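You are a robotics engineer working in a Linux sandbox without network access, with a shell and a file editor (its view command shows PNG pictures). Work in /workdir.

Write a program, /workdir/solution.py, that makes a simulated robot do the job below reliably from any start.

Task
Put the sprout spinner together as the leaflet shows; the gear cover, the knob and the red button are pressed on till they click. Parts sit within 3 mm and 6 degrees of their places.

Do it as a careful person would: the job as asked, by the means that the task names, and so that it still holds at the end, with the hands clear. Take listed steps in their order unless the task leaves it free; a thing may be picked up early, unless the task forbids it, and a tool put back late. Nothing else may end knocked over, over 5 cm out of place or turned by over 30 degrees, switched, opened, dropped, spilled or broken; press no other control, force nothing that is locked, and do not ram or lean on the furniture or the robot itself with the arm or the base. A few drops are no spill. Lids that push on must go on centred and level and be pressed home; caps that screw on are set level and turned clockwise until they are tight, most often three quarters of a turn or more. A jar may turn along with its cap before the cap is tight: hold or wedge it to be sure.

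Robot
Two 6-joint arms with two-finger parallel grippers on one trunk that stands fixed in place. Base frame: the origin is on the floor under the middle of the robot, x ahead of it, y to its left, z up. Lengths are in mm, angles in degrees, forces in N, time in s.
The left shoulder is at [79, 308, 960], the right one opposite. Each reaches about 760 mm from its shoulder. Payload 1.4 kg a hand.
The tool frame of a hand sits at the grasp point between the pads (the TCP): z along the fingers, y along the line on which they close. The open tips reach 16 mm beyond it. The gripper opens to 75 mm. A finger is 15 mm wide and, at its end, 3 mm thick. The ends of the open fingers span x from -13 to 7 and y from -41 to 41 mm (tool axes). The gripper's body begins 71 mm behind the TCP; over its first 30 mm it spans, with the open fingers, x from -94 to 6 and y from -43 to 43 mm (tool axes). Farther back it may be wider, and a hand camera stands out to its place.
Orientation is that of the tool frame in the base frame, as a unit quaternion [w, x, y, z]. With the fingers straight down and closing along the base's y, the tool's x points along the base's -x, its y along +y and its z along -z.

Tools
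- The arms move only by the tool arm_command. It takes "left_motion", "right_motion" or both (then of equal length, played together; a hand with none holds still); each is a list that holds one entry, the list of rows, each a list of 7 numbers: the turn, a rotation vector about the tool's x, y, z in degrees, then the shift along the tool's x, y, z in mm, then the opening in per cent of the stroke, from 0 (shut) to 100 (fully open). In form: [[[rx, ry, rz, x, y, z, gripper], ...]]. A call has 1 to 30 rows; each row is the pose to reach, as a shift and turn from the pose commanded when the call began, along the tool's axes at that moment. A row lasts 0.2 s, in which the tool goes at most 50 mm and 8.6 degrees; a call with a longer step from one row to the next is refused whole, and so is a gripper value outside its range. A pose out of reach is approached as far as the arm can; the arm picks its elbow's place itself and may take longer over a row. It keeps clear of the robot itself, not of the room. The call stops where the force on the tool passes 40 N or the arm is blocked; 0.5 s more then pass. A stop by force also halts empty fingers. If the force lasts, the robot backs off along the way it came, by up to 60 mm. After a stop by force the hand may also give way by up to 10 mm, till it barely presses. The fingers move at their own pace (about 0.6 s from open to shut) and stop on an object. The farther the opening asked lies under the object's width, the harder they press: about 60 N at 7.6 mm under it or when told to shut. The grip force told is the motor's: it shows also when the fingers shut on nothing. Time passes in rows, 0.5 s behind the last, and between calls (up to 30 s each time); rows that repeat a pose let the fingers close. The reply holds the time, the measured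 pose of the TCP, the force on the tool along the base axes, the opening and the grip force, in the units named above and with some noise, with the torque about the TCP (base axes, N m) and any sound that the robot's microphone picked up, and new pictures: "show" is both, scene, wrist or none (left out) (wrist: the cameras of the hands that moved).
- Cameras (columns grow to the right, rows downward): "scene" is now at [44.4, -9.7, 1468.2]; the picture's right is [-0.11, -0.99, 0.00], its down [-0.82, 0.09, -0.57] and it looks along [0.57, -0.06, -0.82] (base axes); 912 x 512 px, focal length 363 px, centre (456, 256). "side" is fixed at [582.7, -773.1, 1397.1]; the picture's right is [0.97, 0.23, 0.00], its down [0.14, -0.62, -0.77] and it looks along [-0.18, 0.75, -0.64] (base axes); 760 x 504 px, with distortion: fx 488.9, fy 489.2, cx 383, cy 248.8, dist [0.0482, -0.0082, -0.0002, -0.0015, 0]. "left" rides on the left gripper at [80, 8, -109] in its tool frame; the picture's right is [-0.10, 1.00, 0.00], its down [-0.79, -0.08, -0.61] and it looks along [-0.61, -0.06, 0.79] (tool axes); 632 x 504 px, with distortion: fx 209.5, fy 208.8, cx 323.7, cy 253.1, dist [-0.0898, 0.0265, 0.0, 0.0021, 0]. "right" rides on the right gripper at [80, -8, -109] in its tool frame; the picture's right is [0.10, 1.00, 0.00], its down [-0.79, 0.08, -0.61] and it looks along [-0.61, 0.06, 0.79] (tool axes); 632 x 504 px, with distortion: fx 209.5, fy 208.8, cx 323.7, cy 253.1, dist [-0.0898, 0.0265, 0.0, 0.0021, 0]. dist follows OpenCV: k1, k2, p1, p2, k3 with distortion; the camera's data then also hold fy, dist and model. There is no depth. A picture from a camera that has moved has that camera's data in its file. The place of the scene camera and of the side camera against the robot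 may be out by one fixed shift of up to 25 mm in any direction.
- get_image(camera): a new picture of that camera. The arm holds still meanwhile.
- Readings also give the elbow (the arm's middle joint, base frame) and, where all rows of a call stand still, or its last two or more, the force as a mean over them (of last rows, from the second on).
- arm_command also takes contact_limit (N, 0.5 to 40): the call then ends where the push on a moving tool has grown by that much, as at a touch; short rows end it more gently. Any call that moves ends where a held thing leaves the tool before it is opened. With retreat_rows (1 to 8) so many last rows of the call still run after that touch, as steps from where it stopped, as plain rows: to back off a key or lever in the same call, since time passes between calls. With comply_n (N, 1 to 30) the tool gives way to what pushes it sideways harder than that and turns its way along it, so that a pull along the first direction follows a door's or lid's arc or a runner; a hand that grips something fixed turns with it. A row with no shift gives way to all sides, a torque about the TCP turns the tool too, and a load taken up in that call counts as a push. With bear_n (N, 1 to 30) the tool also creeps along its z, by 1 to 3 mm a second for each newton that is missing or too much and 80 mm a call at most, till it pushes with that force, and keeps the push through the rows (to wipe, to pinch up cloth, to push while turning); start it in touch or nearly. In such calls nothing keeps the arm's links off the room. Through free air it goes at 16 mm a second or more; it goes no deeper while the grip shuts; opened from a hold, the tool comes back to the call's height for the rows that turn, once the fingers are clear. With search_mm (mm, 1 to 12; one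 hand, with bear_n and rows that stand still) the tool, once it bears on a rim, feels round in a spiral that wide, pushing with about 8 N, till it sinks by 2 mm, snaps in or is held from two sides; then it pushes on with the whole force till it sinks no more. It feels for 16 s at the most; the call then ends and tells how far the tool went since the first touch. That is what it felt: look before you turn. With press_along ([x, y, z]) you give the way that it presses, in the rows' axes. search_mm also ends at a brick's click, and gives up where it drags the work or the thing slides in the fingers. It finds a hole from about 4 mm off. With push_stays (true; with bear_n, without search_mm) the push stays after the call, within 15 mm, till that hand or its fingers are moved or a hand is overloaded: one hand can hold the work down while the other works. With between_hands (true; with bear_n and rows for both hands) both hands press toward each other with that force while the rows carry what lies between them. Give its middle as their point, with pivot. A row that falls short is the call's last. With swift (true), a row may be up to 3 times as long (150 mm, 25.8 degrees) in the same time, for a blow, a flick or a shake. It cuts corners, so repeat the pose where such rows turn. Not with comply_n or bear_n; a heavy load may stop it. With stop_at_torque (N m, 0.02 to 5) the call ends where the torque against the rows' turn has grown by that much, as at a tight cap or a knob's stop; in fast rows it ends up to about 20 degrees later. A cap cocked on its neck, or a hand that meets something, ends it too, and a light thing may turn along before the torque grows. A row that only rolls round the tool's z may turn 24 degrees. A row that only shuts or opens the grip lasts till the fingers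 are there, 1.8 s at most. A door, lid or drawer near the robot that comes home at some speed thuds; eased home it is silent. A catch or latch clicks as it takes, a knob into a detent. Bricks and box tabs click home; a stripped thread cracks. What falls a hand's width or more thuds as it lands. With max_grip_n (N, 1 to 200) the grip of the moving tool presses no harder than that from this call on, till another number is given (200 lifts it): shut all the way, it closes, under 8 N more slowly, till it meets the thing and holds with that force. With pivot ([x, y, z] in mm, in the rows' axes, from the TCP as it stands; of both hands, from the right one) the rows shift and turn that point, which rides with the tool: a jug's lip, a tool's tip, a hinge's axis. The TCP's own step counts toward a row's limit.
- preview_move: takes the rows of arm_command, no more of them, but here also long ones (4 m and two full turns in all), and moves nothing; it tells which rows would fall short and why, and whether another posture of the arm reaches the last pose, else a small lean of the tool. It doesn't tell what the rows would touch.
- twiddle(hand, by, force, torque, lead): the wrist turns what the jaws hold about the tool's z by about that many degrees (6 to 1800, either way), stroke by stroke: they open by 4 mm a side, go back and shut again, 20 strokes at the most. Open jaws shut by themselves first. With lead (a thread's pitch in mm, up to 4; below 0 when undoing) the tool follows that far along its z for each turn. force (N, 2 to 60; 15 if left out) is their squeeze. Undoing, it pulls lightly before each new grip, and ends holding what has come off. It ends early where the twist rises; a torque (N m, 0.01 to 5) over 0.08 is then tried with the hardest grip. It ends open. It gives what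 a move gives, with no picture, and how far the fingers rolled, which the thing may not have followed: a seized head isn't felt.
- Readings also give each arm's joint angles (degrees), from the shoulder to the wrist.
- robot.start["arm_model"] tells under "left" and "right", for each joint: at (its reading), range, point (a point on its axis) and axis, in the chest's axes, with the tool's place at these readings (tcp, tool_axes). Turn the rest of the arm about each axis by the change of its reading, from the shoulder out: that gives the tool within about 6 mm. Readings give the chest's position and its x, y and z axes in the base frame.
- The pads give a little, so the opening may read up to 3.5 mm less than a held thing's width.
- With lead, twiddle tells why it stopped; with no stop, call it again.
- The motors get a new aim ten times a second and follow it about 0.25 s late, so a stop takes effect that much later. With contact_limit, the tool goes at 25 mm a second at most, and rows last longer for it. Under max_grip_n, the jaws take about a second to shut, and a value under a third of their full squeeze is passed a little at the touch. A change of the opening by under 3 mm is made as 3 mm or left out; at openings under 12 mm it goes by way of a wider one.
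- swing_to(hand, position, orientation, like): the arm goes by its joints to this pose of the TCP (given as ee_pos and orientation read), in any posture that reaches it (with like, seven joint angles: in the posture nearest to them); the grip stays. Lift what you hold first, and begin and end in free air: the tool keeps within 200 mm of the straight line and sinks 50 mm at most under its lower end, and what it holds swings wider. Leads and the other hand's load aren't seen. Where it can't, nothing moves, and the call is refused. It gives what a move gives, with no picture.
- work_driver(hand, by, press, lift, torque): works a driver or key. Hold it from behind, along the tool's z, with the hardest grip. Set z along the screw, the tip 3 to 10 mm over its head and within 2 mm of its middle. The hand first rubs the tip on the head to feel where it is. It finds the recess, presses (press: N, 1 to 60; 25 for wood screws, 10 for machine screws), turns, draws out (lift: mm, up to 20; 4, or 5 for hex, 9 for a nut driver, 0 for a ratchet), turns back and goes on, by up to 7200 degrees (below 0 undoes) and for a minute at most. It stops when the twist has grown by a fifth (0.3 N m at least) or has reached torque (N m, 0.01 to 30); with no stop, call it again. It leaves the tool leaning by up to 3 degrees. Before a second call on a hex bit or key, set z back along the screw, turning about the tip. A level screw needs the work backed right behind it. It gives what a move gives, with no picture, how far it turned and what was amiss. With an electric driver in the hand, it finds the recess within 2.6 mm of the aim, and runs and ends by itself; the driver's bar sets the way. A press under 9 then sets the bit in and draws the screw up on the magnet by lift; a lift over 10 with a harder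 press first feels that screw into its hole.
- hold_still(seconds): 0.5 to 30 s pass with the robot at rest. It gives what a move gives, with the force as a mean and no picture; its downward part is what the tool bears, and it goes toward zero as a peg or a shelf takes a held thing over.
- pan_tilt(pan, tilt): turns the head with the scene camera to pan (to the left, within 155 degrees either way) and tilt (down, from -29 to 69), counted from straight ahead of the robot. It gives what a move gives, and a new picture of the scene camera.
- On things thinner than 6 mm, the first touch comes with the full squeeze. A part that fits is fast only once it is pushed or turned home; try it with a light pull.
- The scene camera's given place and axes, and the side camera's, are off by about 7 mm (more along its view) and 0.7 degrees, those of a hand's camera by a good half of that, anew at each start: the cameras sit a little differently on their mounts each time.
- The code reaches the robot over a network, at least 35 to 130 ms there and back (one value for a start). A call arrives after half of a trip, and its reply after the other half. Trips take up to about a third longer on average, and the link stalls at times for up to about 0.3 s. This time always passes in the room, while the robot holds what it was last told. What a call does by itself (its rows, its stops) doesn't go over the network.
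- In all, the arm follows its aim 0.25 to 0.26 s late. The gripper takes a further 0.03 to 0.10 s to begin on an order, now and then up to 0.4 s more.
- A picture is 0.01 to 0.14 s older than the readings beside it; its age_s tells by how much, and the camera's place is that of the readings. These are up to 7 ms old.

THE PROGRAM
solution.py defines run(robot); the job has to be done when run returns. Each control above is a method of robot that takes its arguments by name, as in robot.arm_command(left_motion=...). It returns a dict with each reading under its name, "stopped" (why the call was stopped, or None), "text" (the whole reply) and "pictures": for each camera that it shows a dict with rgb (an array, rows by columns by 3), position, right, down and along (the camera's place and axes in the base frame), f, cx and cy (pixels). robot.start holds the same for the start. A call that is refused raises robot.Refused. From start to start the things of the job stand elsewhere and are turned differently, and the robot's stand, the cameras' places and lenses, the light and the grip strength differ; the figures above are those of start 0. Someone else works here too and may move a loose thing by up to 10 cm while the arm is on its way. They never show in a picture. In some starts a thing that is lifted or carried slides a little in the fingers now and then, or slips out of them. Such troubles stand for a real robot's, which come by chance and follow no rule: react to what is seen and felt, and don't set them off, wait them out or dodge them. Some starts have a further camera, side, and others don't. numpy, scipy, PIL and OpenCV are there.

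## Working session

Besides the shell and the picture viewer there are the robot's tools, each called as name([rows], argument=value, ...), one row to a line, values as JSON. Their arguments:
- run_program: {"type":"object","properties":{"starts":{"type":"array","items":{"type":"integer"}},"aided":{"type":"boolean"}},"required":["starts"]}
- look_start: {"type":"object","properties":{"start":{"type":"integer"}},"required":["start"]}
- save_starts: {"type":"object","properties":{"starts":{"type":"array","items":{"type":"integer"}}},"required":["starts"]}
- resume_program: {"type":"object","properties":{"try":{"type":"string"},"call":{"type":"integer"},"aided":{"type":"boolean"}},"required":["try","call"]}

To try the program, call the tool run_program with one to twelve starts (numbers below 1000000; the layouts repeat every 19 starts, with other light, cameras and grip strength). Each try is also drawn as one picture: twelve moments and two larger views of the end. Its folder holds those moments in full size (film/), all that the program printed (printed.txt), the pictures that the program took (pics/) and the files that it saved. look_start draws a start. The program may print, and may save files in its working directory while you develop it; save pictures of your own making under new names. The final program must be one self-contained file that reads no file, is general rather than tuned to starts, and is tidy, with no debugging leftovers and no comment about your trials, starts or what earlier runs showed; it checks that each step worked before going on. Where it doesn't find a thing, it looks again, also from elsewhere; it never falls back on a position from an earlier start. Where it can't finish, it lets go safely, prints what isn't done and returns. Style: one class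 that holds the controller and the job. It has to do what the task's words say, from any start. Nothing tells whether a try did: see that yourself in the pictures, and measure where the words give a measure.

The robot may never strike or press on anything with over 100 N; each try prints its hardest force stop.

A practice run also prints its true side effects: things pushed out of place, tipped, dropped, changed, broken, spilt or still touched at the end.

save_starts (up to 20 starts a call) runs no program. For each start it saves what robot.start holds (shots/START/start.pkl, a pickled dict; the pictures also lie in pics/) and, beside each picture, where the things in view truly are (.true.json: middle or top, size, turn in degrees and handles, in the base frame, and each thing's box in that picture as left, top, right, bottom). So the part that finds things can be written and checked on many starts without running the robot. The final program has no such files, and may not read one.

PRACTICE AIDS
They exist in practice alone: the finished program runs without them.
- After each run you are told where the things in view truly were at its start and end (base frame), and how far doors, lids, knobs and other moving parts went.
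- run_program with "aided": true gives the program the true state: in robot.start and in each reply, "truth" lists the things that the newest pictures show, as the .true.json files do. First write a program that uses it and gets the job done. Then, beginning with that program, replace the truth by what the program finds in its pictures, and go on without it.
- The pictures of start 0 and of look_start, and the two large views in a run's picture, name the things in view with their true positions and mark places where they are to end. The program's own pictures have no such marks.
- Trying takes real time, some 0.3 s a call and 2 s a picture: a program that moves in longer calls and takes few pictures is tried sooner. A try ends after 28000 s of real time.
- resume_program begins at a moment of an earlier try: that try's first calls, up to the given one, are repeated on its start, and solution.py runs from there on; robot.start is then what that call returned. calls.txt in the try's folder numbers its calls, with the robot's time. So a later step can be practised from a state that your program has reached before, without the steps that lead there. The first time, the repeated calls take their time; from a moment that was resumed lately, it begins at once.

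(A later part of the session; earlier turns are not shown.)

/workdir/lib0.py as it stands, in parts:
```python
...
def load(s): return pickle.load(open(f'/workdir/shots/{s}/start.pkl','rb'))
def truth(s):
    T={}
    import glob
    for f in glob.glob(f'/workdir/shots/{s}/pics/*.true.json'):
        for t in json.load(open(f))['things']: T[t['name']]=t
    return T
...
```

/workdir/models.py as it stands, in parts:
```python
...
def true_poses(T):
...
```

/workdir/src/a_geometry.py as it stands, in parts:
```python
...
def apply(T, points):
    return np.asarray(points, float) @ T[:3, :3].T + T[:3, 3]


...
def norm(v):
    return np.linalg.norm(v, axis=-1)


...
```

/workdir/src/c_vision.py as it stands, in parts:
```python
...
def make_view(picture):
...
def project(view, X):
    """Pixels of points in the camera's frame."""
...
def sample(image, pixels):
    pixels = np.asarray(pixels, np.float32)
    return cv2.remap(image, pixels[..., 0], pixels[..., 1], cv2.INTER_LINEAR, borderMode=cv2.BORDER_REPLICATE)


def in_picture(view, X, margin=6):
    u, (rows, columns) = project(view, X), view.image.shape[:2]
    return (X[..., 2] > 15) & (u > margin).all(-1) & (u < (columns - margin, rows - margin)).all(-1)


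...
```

View /workdir/v/a.png

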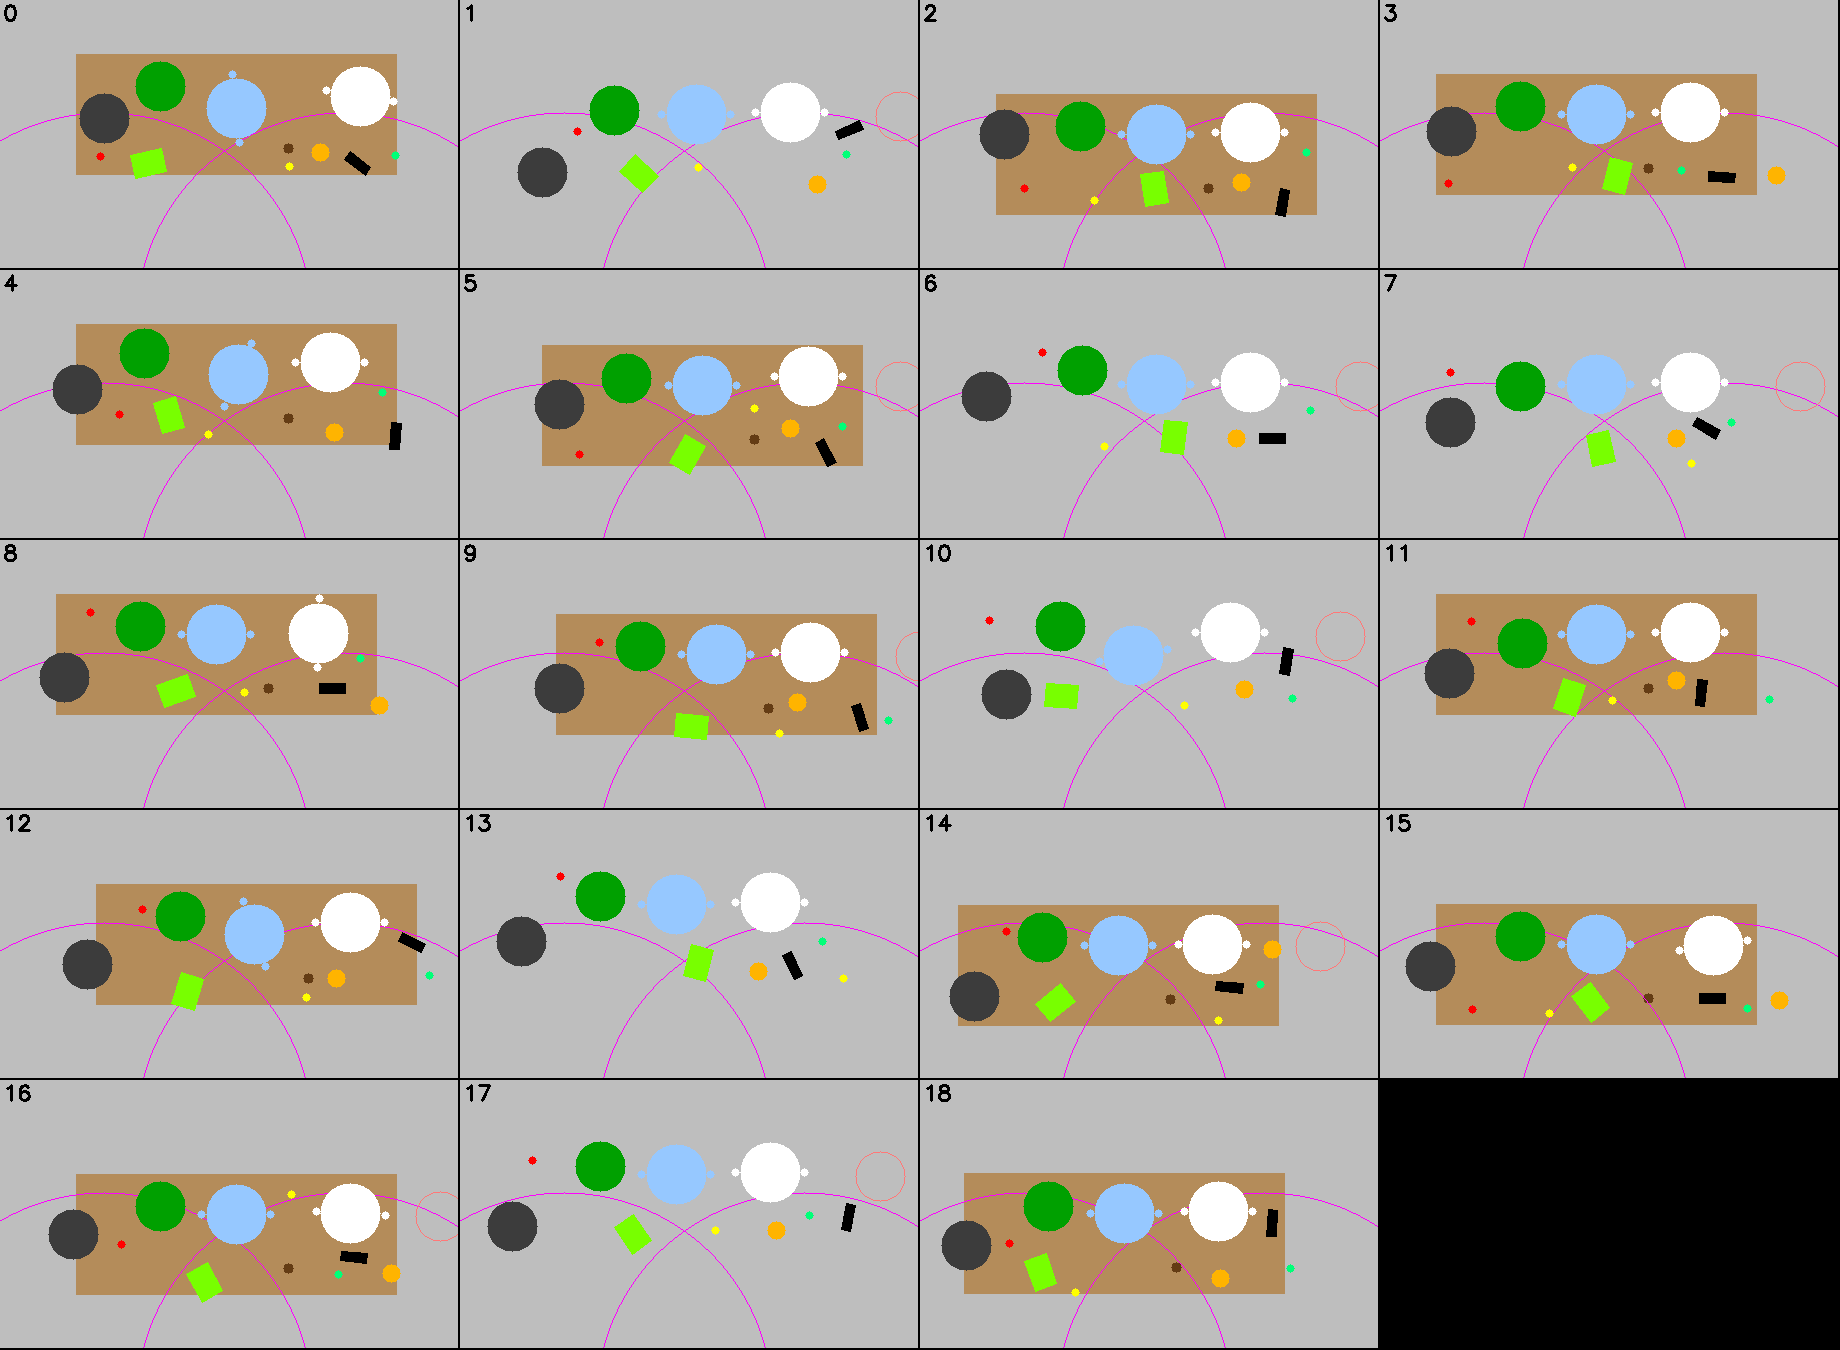

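```bash
cd /workdir; export OMP_NUM_THREADS=1; cat > t12.py <<'E'
from t3 import *
def white_of(im):
    x=im[::6,::6].reshape(-1,3)+4; v=x.mean(1); s=np.log(x[:,0]/x[:,2]); k=(v>np.percentile(v,55))&(x.max(1)<250); k&=s<np.percentile(s[k],60)
    return np.median(x[k],0)
def feats(im,w):
    l=np.log(np.maximum(im,0)/w+.06); return l[...,0]-l[...,1],l[...,1]-l[...,2],(im/w).mean(-1)
def stat(v,T,k,w):
    P=SH[k]; idx=np.argwhere(P.grid); X=P.low+P.cell*idx[np.random.RandomState(0).randint(len(idx),size=600)]
    if k=='board': X=np.c_[np.random.uniform(-380,380,600),np.random.uniform(-140,140,600),np.zeros(600)]
    if k=='bowl': X=X[X[:,2]<10]
    X=apply(T,X); X=X[in_picture(v,X)]
    if len(X)<100: return None
    return np.stack(feats(sample(v.image,project(v,X)[None])[0],w),1)
if __name__=='__main__':
    views,Ws,W0=pickle.load(open('v/views2.pkl','rb')); WH={}
    for a in pickle.load(open('v/self.pkl','rb')): WH[a.s,a.h]=white_of(a.v.image)
    print(WH)
    for s in (2,4,7):
      for k in M:
        L=[]
        for a in views:
            if a.s!=s or k not in Ws[s]: continue
            v=make_view(a.o['pictures'][a.h]); T=inv(a.C)@Ws[s][k]
            if k!='board' and norm(T[:3,3])>300: continue
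            f=stat(v,T,k,WH[s,a.h])
            if f is not None: L.append(f)
        if L: print(s,k,len(L),*np.percentile(np.vstack(L),[20,50,80],axis=0).T)
    for s in range(19):
        v=make_view(load(s)['pictures']['scene']); w=white_of(v.image); W=true_poses(truth(s)); 
        if 'board' in W: print(s,w,*np.percentile(stat(v,inv(v.told)@W['board'],'board',w),[30,50,70],axis=0).T)
E
python3 t12.py
```

```text
0.39733219146728516
{(2, 'left'): array([211.36, 221.83, 215.7 ], dtype=float32), (2, 'right'): array([146.28, 149.42, 146.86], dtype=float32), (4, 'left'): array([167.18, 170.64, 164.52], dtype=float32), (4, 'right'): array([176.36, 182.45, 181.38], dtype=float32), (7, 'left'): array([155.14, 151.59, 140.92], dtype=float32), (7, 'right'): array([169.82, 162.63, 150.31], dtype=float32)}
2 lid 8 [-0.01 -0.01 -0.  ] [0.   0.01 0.03] [0.55 0.81 0.94]
2 bowl 7 [-0.01 -0.01 -0.  ] [0.01 0.03 0.03] [0.71 0.83 0.92]
2 basket 4 [-0.41 -0.35 -0.24] [0.85 1.03 1.19] [0.08 0.13 0.26]
2 plate 3 [-0.07 -0.06 -0.05] [-0.07 -0.06 -0.04] [0.24 0.28 0.3 ]
2 small 7 [0.26 0.28 0.33] [0.87 1.11 1.32] [0.17 0.34 0.41]
2 large 11 [0.29 0.31 0.35] [1.29 1.51 1.64] [0.27 0.38 0.48]
2 cover 9 [-0.32 -0.3  -0.24] [0.93 1.15 1.31] [0.28 0.46 0.49]
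2 crank 11 [-0.06 -0.05 -0.03] [-0.08 -0.07 -0.04] [0.21 0.34 0.37]
2 knob 4 [-0.31 -0.28 -0.24] [1.05 1.25 1.38] [0.25 0.48 0.57]
2 button 8 [1.27 1.48 1.56] [0.14 0.19 0.24] [0.18 0.22 0.27]
2 board 43 [-0.03  0.14  0.2 ] [0.04 0.29 0.37] [0.21 0.46 0.63]
2 ring 7 [0.22 0.24 0.29] [0.33 0.36 0.42] [0.22 0.47 0.54]
4 lid 4 [-0.02 -0.01 -0.  ] [0.   0.01 0.02] [0.6  0.83 0.97]
4 bowl 5 [-0.03 -0.01 -0.  ] [0.01 0.02 0.05] [0.65 0.78 0.91]
4 basket 3 [-0.42 -0.36 -0.24] [1.03 1.2  1.4 ] [0.11 0.18 0.29]
4 plate 4 [-0.07 -0.06 -0.05] [-0.07 -0.06 -0.05] [0.24 0.27 0.3 ]
4 small 9 [0.23 0.25 0.32] [0.99 1.22 1.4 ] [0.29 0.53 0.65]
4 large 13 [0.27 0.29 0.32] [1.25 1.43 1.56] [0.29 0.41 0.52]
4 cover 9 [-0.32 -0.31 -0.28] [1.1  1.24 1.29] [0.25 0.34 0.37]
4 crank 8 [-0.07 -0.05 -0.04] [-0.08 -0.06 -0.03] [0.21 0.37 0.42]
4 knob 6 [-0.29 -0.27 -0.22] [0.98 1.17 1.3 ] [0.29 0.5  0.6 ]
4 button 9 [1.36 1.58 1.67] [0.17 0.22 0.27] [0.19 0.24 0.28]
4 board 43 [-0.03  0.13  0.19] [0.04 0.29 0.36] [0.2  0.49 0.63]
4 ring 4 [0.21 0.22 0.26] [0.32 0.35 0.4 ] [0.23 0.45 0.56]
7 lid 8 [-0.01 -0.    0.01] [0.01 0.02 0.04] [0.59 0.85 0.97]
7 bowl 5 [-0.01  0.    0.01] [0.03 0.04 0.06] [0.59 0.68 0.73]
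7 basket 5 [-0.42 -0.37 -0.27] [0.75 1.07 1.33] [0.05 0.11 0.21]
7 plate 4 [-0.05 -0.04 -0.04] [-0.05 -0.04 -0.03] [0.19 0.22 0.24]
7 small 11 [0.24 0.26 0.28] [1.12 1.38 1.49] [0.45 0.58 0.64]
7 large 10 [0.27 0.3  0.34] [1.35 1.55 1.7 ] [0.35 0.46 0.56]
7 cover 6 [-0.31 -0.28 -0.2 ] [0.77 1.17 1.36] [0.36 0.42 0.51]
7 crank 13 [-0.04 -0.02  0.02] [-0.05 -0.03  0.03] [0.14 0.25 0.3 ]
7 knob 11 [-0.3  -0.28 -0.24] [1.11 1.26 1.4 ] [0.24 0.43 0.52]
7 button 2 [1.52 1.68 1.75] [0.13 0.18 0.23] [0.16 0.2  0.23]
7 board 43 [-0.02  0.11  0.21] [0.06 0.32 0.42] [0.15 0.4  0.57]
7 ring 6 [0.22 0.24 0.3 ] [0.33 0.37 0.42] [0.17 0.45 0.52]
0 [157.55 157.51 150.18] [0.06 0.19 0.2 ] [0.26 0.32 0.36] [0.38 0.48 0.58]
2 [159.29 163.5  161.  ] [-0.    0.16  0.19] [0.03 0.29 0.33] [0.09 0.38 0.52]
3 [162.03 160.86 153.71] [0.01 0.15 0.2 ] [0.03 0.29 0.34] [0.06 0.39 0.55]
4 [145.35 152.63 151.82] [0.   0.18 0.19] [0.28 0.32 0.35] [0.37 0.48 0.59]
5 [152.36 147.37 140.12] [0.01 0.06 0.2 ] [0.03 0.13 0.34] [0.27 0.44 0.55]
8 [182.91 185.38 189.21] [0.   0.17 0.19] [0.07 0.29 0.32] [0.26 0.44 0.58]
9 [199.   190.97 186.86] [0.11 0.17 0.2 ] [0.26 0.3  0.33] [0.45 0.54 0.65]
11 [154.   155.3  160.73] [0.   0.17 0.19] [0.24 0.29 0.33] [0.42 0.55 0.7 ]
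12 [157.35 148.15 132.41] [0.1  0.21 0.23] [0.31 0.37 0.42] [0.36 0.44 0.56]
14 [177.51 158.49 145.29] [0.06 0.19 0.22] [0.07 0.32 0.35] [0.35 0.45 0.58]
15 [203.11 194.39 190.75] [0.04 0.15 0.21] [0.1  0.31 0.35] [0.23 0.47 0.56]
16 [161.33 157.39 146.23] [0.02 0.17 0.21] [0.06 0.3  0.36] [0.21 0.43 0.57]
18 [152.51 143.89 134.74] [0.06 0.2  0.22] [0.18 0.34 0.4 ] [0.23 0.37 0.51]
```

```bash
cd /workdir; ls; ls src runs; cat src/a_geometry.py
```

```text
__pycache__
ba.py
consts.py
dev0.py
dev1.py
kin.py
lib0.py
models.py
par.json
pics
runs
shapes.py
shots
solution.py
src
start0
t1.py
t10.py
t11.py
t12.py
t2.py
t3.py
t4.py
t5.py
t6.py
t7.py
t8.py
t9.py
v
vis.py
runs:
002_start2
003_start2
004_start2
005_start18
006_start2
006_start4
006_start7
007_start2
007_start7

src:
a_geometry.py
c_vision.py
"""Puts the sprout spinner together in the order of its leaflet."""
from types import SimpleNamespace as Record

import cv2
import numpy as np
from scipy.spatial import ConvexHull
from scipy.spatial.transform import Rotation

cv2.setNumThreads(1)

# ---------------------------------------------------------------- poses (4 x 4, mm)

UP = np.array([0.0, 0.0, 1.0])
DEG = np.pi / 180


def rot(vector):
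    return cv2.Rodrigues(np.asarray(vector, float))[0]


def rotvec(R):
    return Rotation.from_matrix(R[:3, :3]).as_rotvec()


def rz(degrees):
    return rot([0, 0, degrees * DEG])


def pose(R=np.eye(3), p=(0, 0, 0)):
    T = np.eye(4)
    T[:3, :3], T[:3, 3] = R[:3, :3], p
    return T


def shift(x=0.0, y=0.0, z=0.0):
    return pose(p=(x, y, z))


def inv(T):
    return pose(T[:3, :3].T, -T[:3, :3].T @ T[:3, 3])


def apply(T, points):
    return np.asarray(points, float) @ T[:3, :3].T + T[:3, 3]


def nudge(T, d):
    """T shifted by d[:3] and turned about its own origin by d[3:], both in the outer axes."""
    return pose(rot(d[3:]) @ T[:3, :3], T[:3, 3] + d[:3])


def gap(A, B):
    """The nudge that takes B to A."""
    return np.r_[A[:3, 3] - B[:3, 3], rotvec(A[:3, :3] @ B[:3, :3].T)]


def norm(v):
    return np.linalg.norm(v, axis=-1)


def unit(v):
    v = np.asarray(v, float)
    return v / (norm(v)[..., None] + 1e-12)


def skew(v):
    return np.array([[0, -v[2], v[1]], [v[2], 0, -v[0]], [-v[1], v[0], 0]])


def square_up(M):
    u, _, v = np.linalg.svd(M)
    return u @ v


def wrap(degrees, period=360.0):
    return (degrees + period / 2) % period - period / 2


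def heading(v):
    return np.arctan2(v[1], v[0]) / DEG


def angle(a, b):
    return np.arccos(np.clip(unit(a) @ unit(b), -1, 1)) / DEG


def turn_onto(a, b):
    """The shortest rotation that takes direction a to direction b."""
    return rot(unit(np.cross(a, b) + 1e-9) * angle(a, b) * DEG)


# ---------------------------------------------------------------- solids and their edges


def lathe(profile, at=(0, 0), cut=False):
    """A counter-clockwise (radius, height) outline turned about an upright axis."""
    return Record(kind="lathe", outline=list(profile), at=np.array([*at, 0.0]), cut=cut)


def rod(r, z0, z1, at=(0, 0), bevel=0.0, cut=False):
    top = [(r, z1 - bevel), (r - bevel, z1)] if bevel else [(r, z1)]
    return lathe([(0, z0), (r, z0), *top, (0, z1)], at, cut)


def prism(outline, z0, z1, cut=False):
    return Record(kind="prism", outline=list(outline), z0=z0, z1=z1, cut=cut)


def box(x0, x1, y0, y1, z0, z1, cut=False):
    return prism([(x0, y0), (x1, y0), (x1, y1), (x0, y1)], z0, z1, cut)


def cube(side, z0, z1, cut=False):
    return box(-side / 2, side / 2, -side / 2, side / 2, z0, z1, cut)


def cog(teeth, root, tip, root_width, tip_width, z0, z1, phase=0.0):
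    tooth = np.array([(root, -root_width / 2), (tip, -tip_width / 2), (tip, tip_width / 2), (root, root_width / 2)])
    return prism([tuple(p) for k in range(teeth) for p in tooth @ rz(phase + 360 * k / teeth)[:2, :2].T], z0, z1)


def hull(points):
    return Record(kind="hull", points=np.array(points, float), planes=ConvexHull(points).equations, cut=False)


def sides(outline):
    return zip(outline, outline[1:] + outline[:1])


def in_outline(outline, x, y):
    inside = np.zeros(np.broadcast(x, y).shape, bool)
    for (a, b), (c, d) in sides(outline):
        if b != d:
            inside ^= ((b > y) != (d > y)) & (x < a + (y - b) * (c - a) / (d - b))
    return inside


def in_solids(solids, x, y, z):
    inside = np.zeros(np.broadcast(x, y, z).shape, bool)
    for s in solids:
        if s.kind == "lathe":
            here = in_outline(s.outline, np.hypot(x - s.at[0], y - s.at[1]) + 1e-6, z)
        elif s.kind == "prism":
            here = in_outline(s.outline, x, y) & ((z >= s.z0) & (z <= s.z1))
        else:
            here = np.ones_like(inside)
            for a, b, c, d in s.planes:
                here &= a * x + b * y + c * z + d <= 0
        inside = inside & ~here if s.cut else inside | here
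    return inside


def edge_points(solids, count):
    """Points and tangents along all edges, and the cones that show an outline; count(length, size) spaces them."""
    P, T, cones = [np.zeros((0, 3))], [np.zeros((0, 3))], []
    for s in solids:
        if s.kind == "lathe":
            for (r, z), (r1, z1) in sides(s.outline):
                if r > 0:
                    n = count(2 * np.pi * r, 2 * r)
                    t = (np.arange(n) + 0.5) * 2 * np.pi / n
                    P.append(s.at + np.c_[r * np.cos(t), r * np.sin(t), np.full(n, z)])
                    T.append(np.c_[-np.sin(t), np.cos(t), 0 * t])
                if r + r1 > 0 and z1 > z and not s.cut:
                    cones.append((s.at, r, z, r1, z1, count(z1 - z, z1 - z)))
        elif s.kind == "prism":
            for p, q in sides(s.outline):
                for u, v in np.array([[(*p, s.z0), (*q, s.z0)], [(*p, s.z1), (*q, s.z1)], [(*p, s.z0), (*p, s.z1)]]):
                    n = count(norm(v - u), norm(v - u))
                    P.append(u + np.outer((np.arange(n) + 0.5) / n, v - u))
                    T.append(np.tile(unit(v - u), (n, 1)))
    return np.vstack(P), np.vstack(T), cones


def make_shape(solids, colour, cell=0.4, step=1.3, ground=False):
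    """A body as a grid of filled cells, with its sharp edges and the normals of the two faces at each."""
    P, T, cones = edge_points(solids, lambda length, size: max(1, int(length / (step * (1 + size / 90)))))
    corners = np.vstack([P] + [s.points for s in solids if s.kind == "hull"])
    low = corners.min(0) - 2 * cell
    cells = np.ceil((corners.max(0) + 2 * cell - low) / cell).astype(int) + 1
    grid = in_solids(solids, *np.ix_(*[(low[i] + cell * np.arange(cells[i])).astype(np.float32) for i in range(3)]))
    across = unit(np.cross(T, [0.31, 0.53, 0.79]))
    t = (np.arange(36) + 0.3) * np.pi / 18
    ring = across[:, None] * np.cos(t)[:, None] + np.cross(T, across)[:, None] * np.sin(t)[:, None]
    filled = in_solids(solids, *np.moveaxis(P[:, None] + 0.25 * ring, -1, 0))
    share = filled.mean(1)
    keep = (share > 0.05) & (share < 0.9) & (abs(share - 0.5) > 0.04)
    N = -unit((ring * filled[..., None]).sum(1))
    return Record(P=P[keep], T=T[keep], N=N[keep], bend=np.pi * (0.5 - share[keep]), keep=keep, cones=cones,
                  grid=grid, low=low, high=low + cell * (cells - 1), cell=cell, colour=np.array(colour, float),
                  ground=ground)


def contours(shape, eye):
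    """Sharp edges and outlines of round faces as seen from eye: points, tangents, outward normals, bends."""
    P, T, N, bend = [shape.P], [shape.T], [shape.N], [shape.bend]
    for at, r0, z0, r1, z1, n in shape.cones:
        e, slope, f = eye - at, (r1 - r0) / (z1 - z0), (np.arange(n) + 0.5) / n
        cosine = (r0 + slope * (e[2] - z0)) / max(np.hypot(*e[:2]), 1e-6)
        for side in (-1, 1):
            t = np.arctan2(e[1], e[0]) + side * np.arccos(np.clip(cosine, -1, 1))
            out = np.array([np.cos(t), np.sin(t), 0])
            P.append(at + np.outer(r0 + f * (r1 - r0), out) + np.outer(z0 + f * (z1 - z0), UP))
            T.append(np.tile(unit(out * slope + UP), (n, 1)))
            N.append(np.tile(unit(out - slope * UP) * (1 if abs(cosine) < 1 else -1), (n, 1)))
            bend.append(np.full(n, 0.3))
    return np.vstack(P), np.vstack(T), np.vstack(N), np.concatenate(bend)


def filled_at(shape, X):
    i = np.clip(np.rint((X - shape.low) / shape.cell).astype(np.int32), 0, np.array(shape.grid.shape) - 1)
    return shape.grid[i[..., 0], i[..., 1], i[..., 2]]


def first_hit(shape, A, B):
    """The share of each way from A to B at which it enters the shape; inf where it doesn't."""
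    D = np.where(abs(B - A) < 1e-9, 1e-9, B - A)
    a, b = (shape.low - A) / D, (shape.high - A) / D
    t0, t1 = np.maximum(np.minimum(a, b).max(1), 0), np.minimum(np.maximum(a, b).min(1), 1)
    near, hit = t1 > t0, np.full(len(A), np.inf)
    if near.any():
        n = int(np.clip(((t1 - t0) * norm(D))[near].max() / (2.5 * shape.cell), 4, 90))
        t = t0[near, None] + (t1 - t0)[near, None] * np.linspace(0, 1, n) ** 1.3
        hit[near] = np.where(filled_at(shape, A[near, None] + t[..., None] * D[near, None]), t, np.inf).min(1)
    return hit
```

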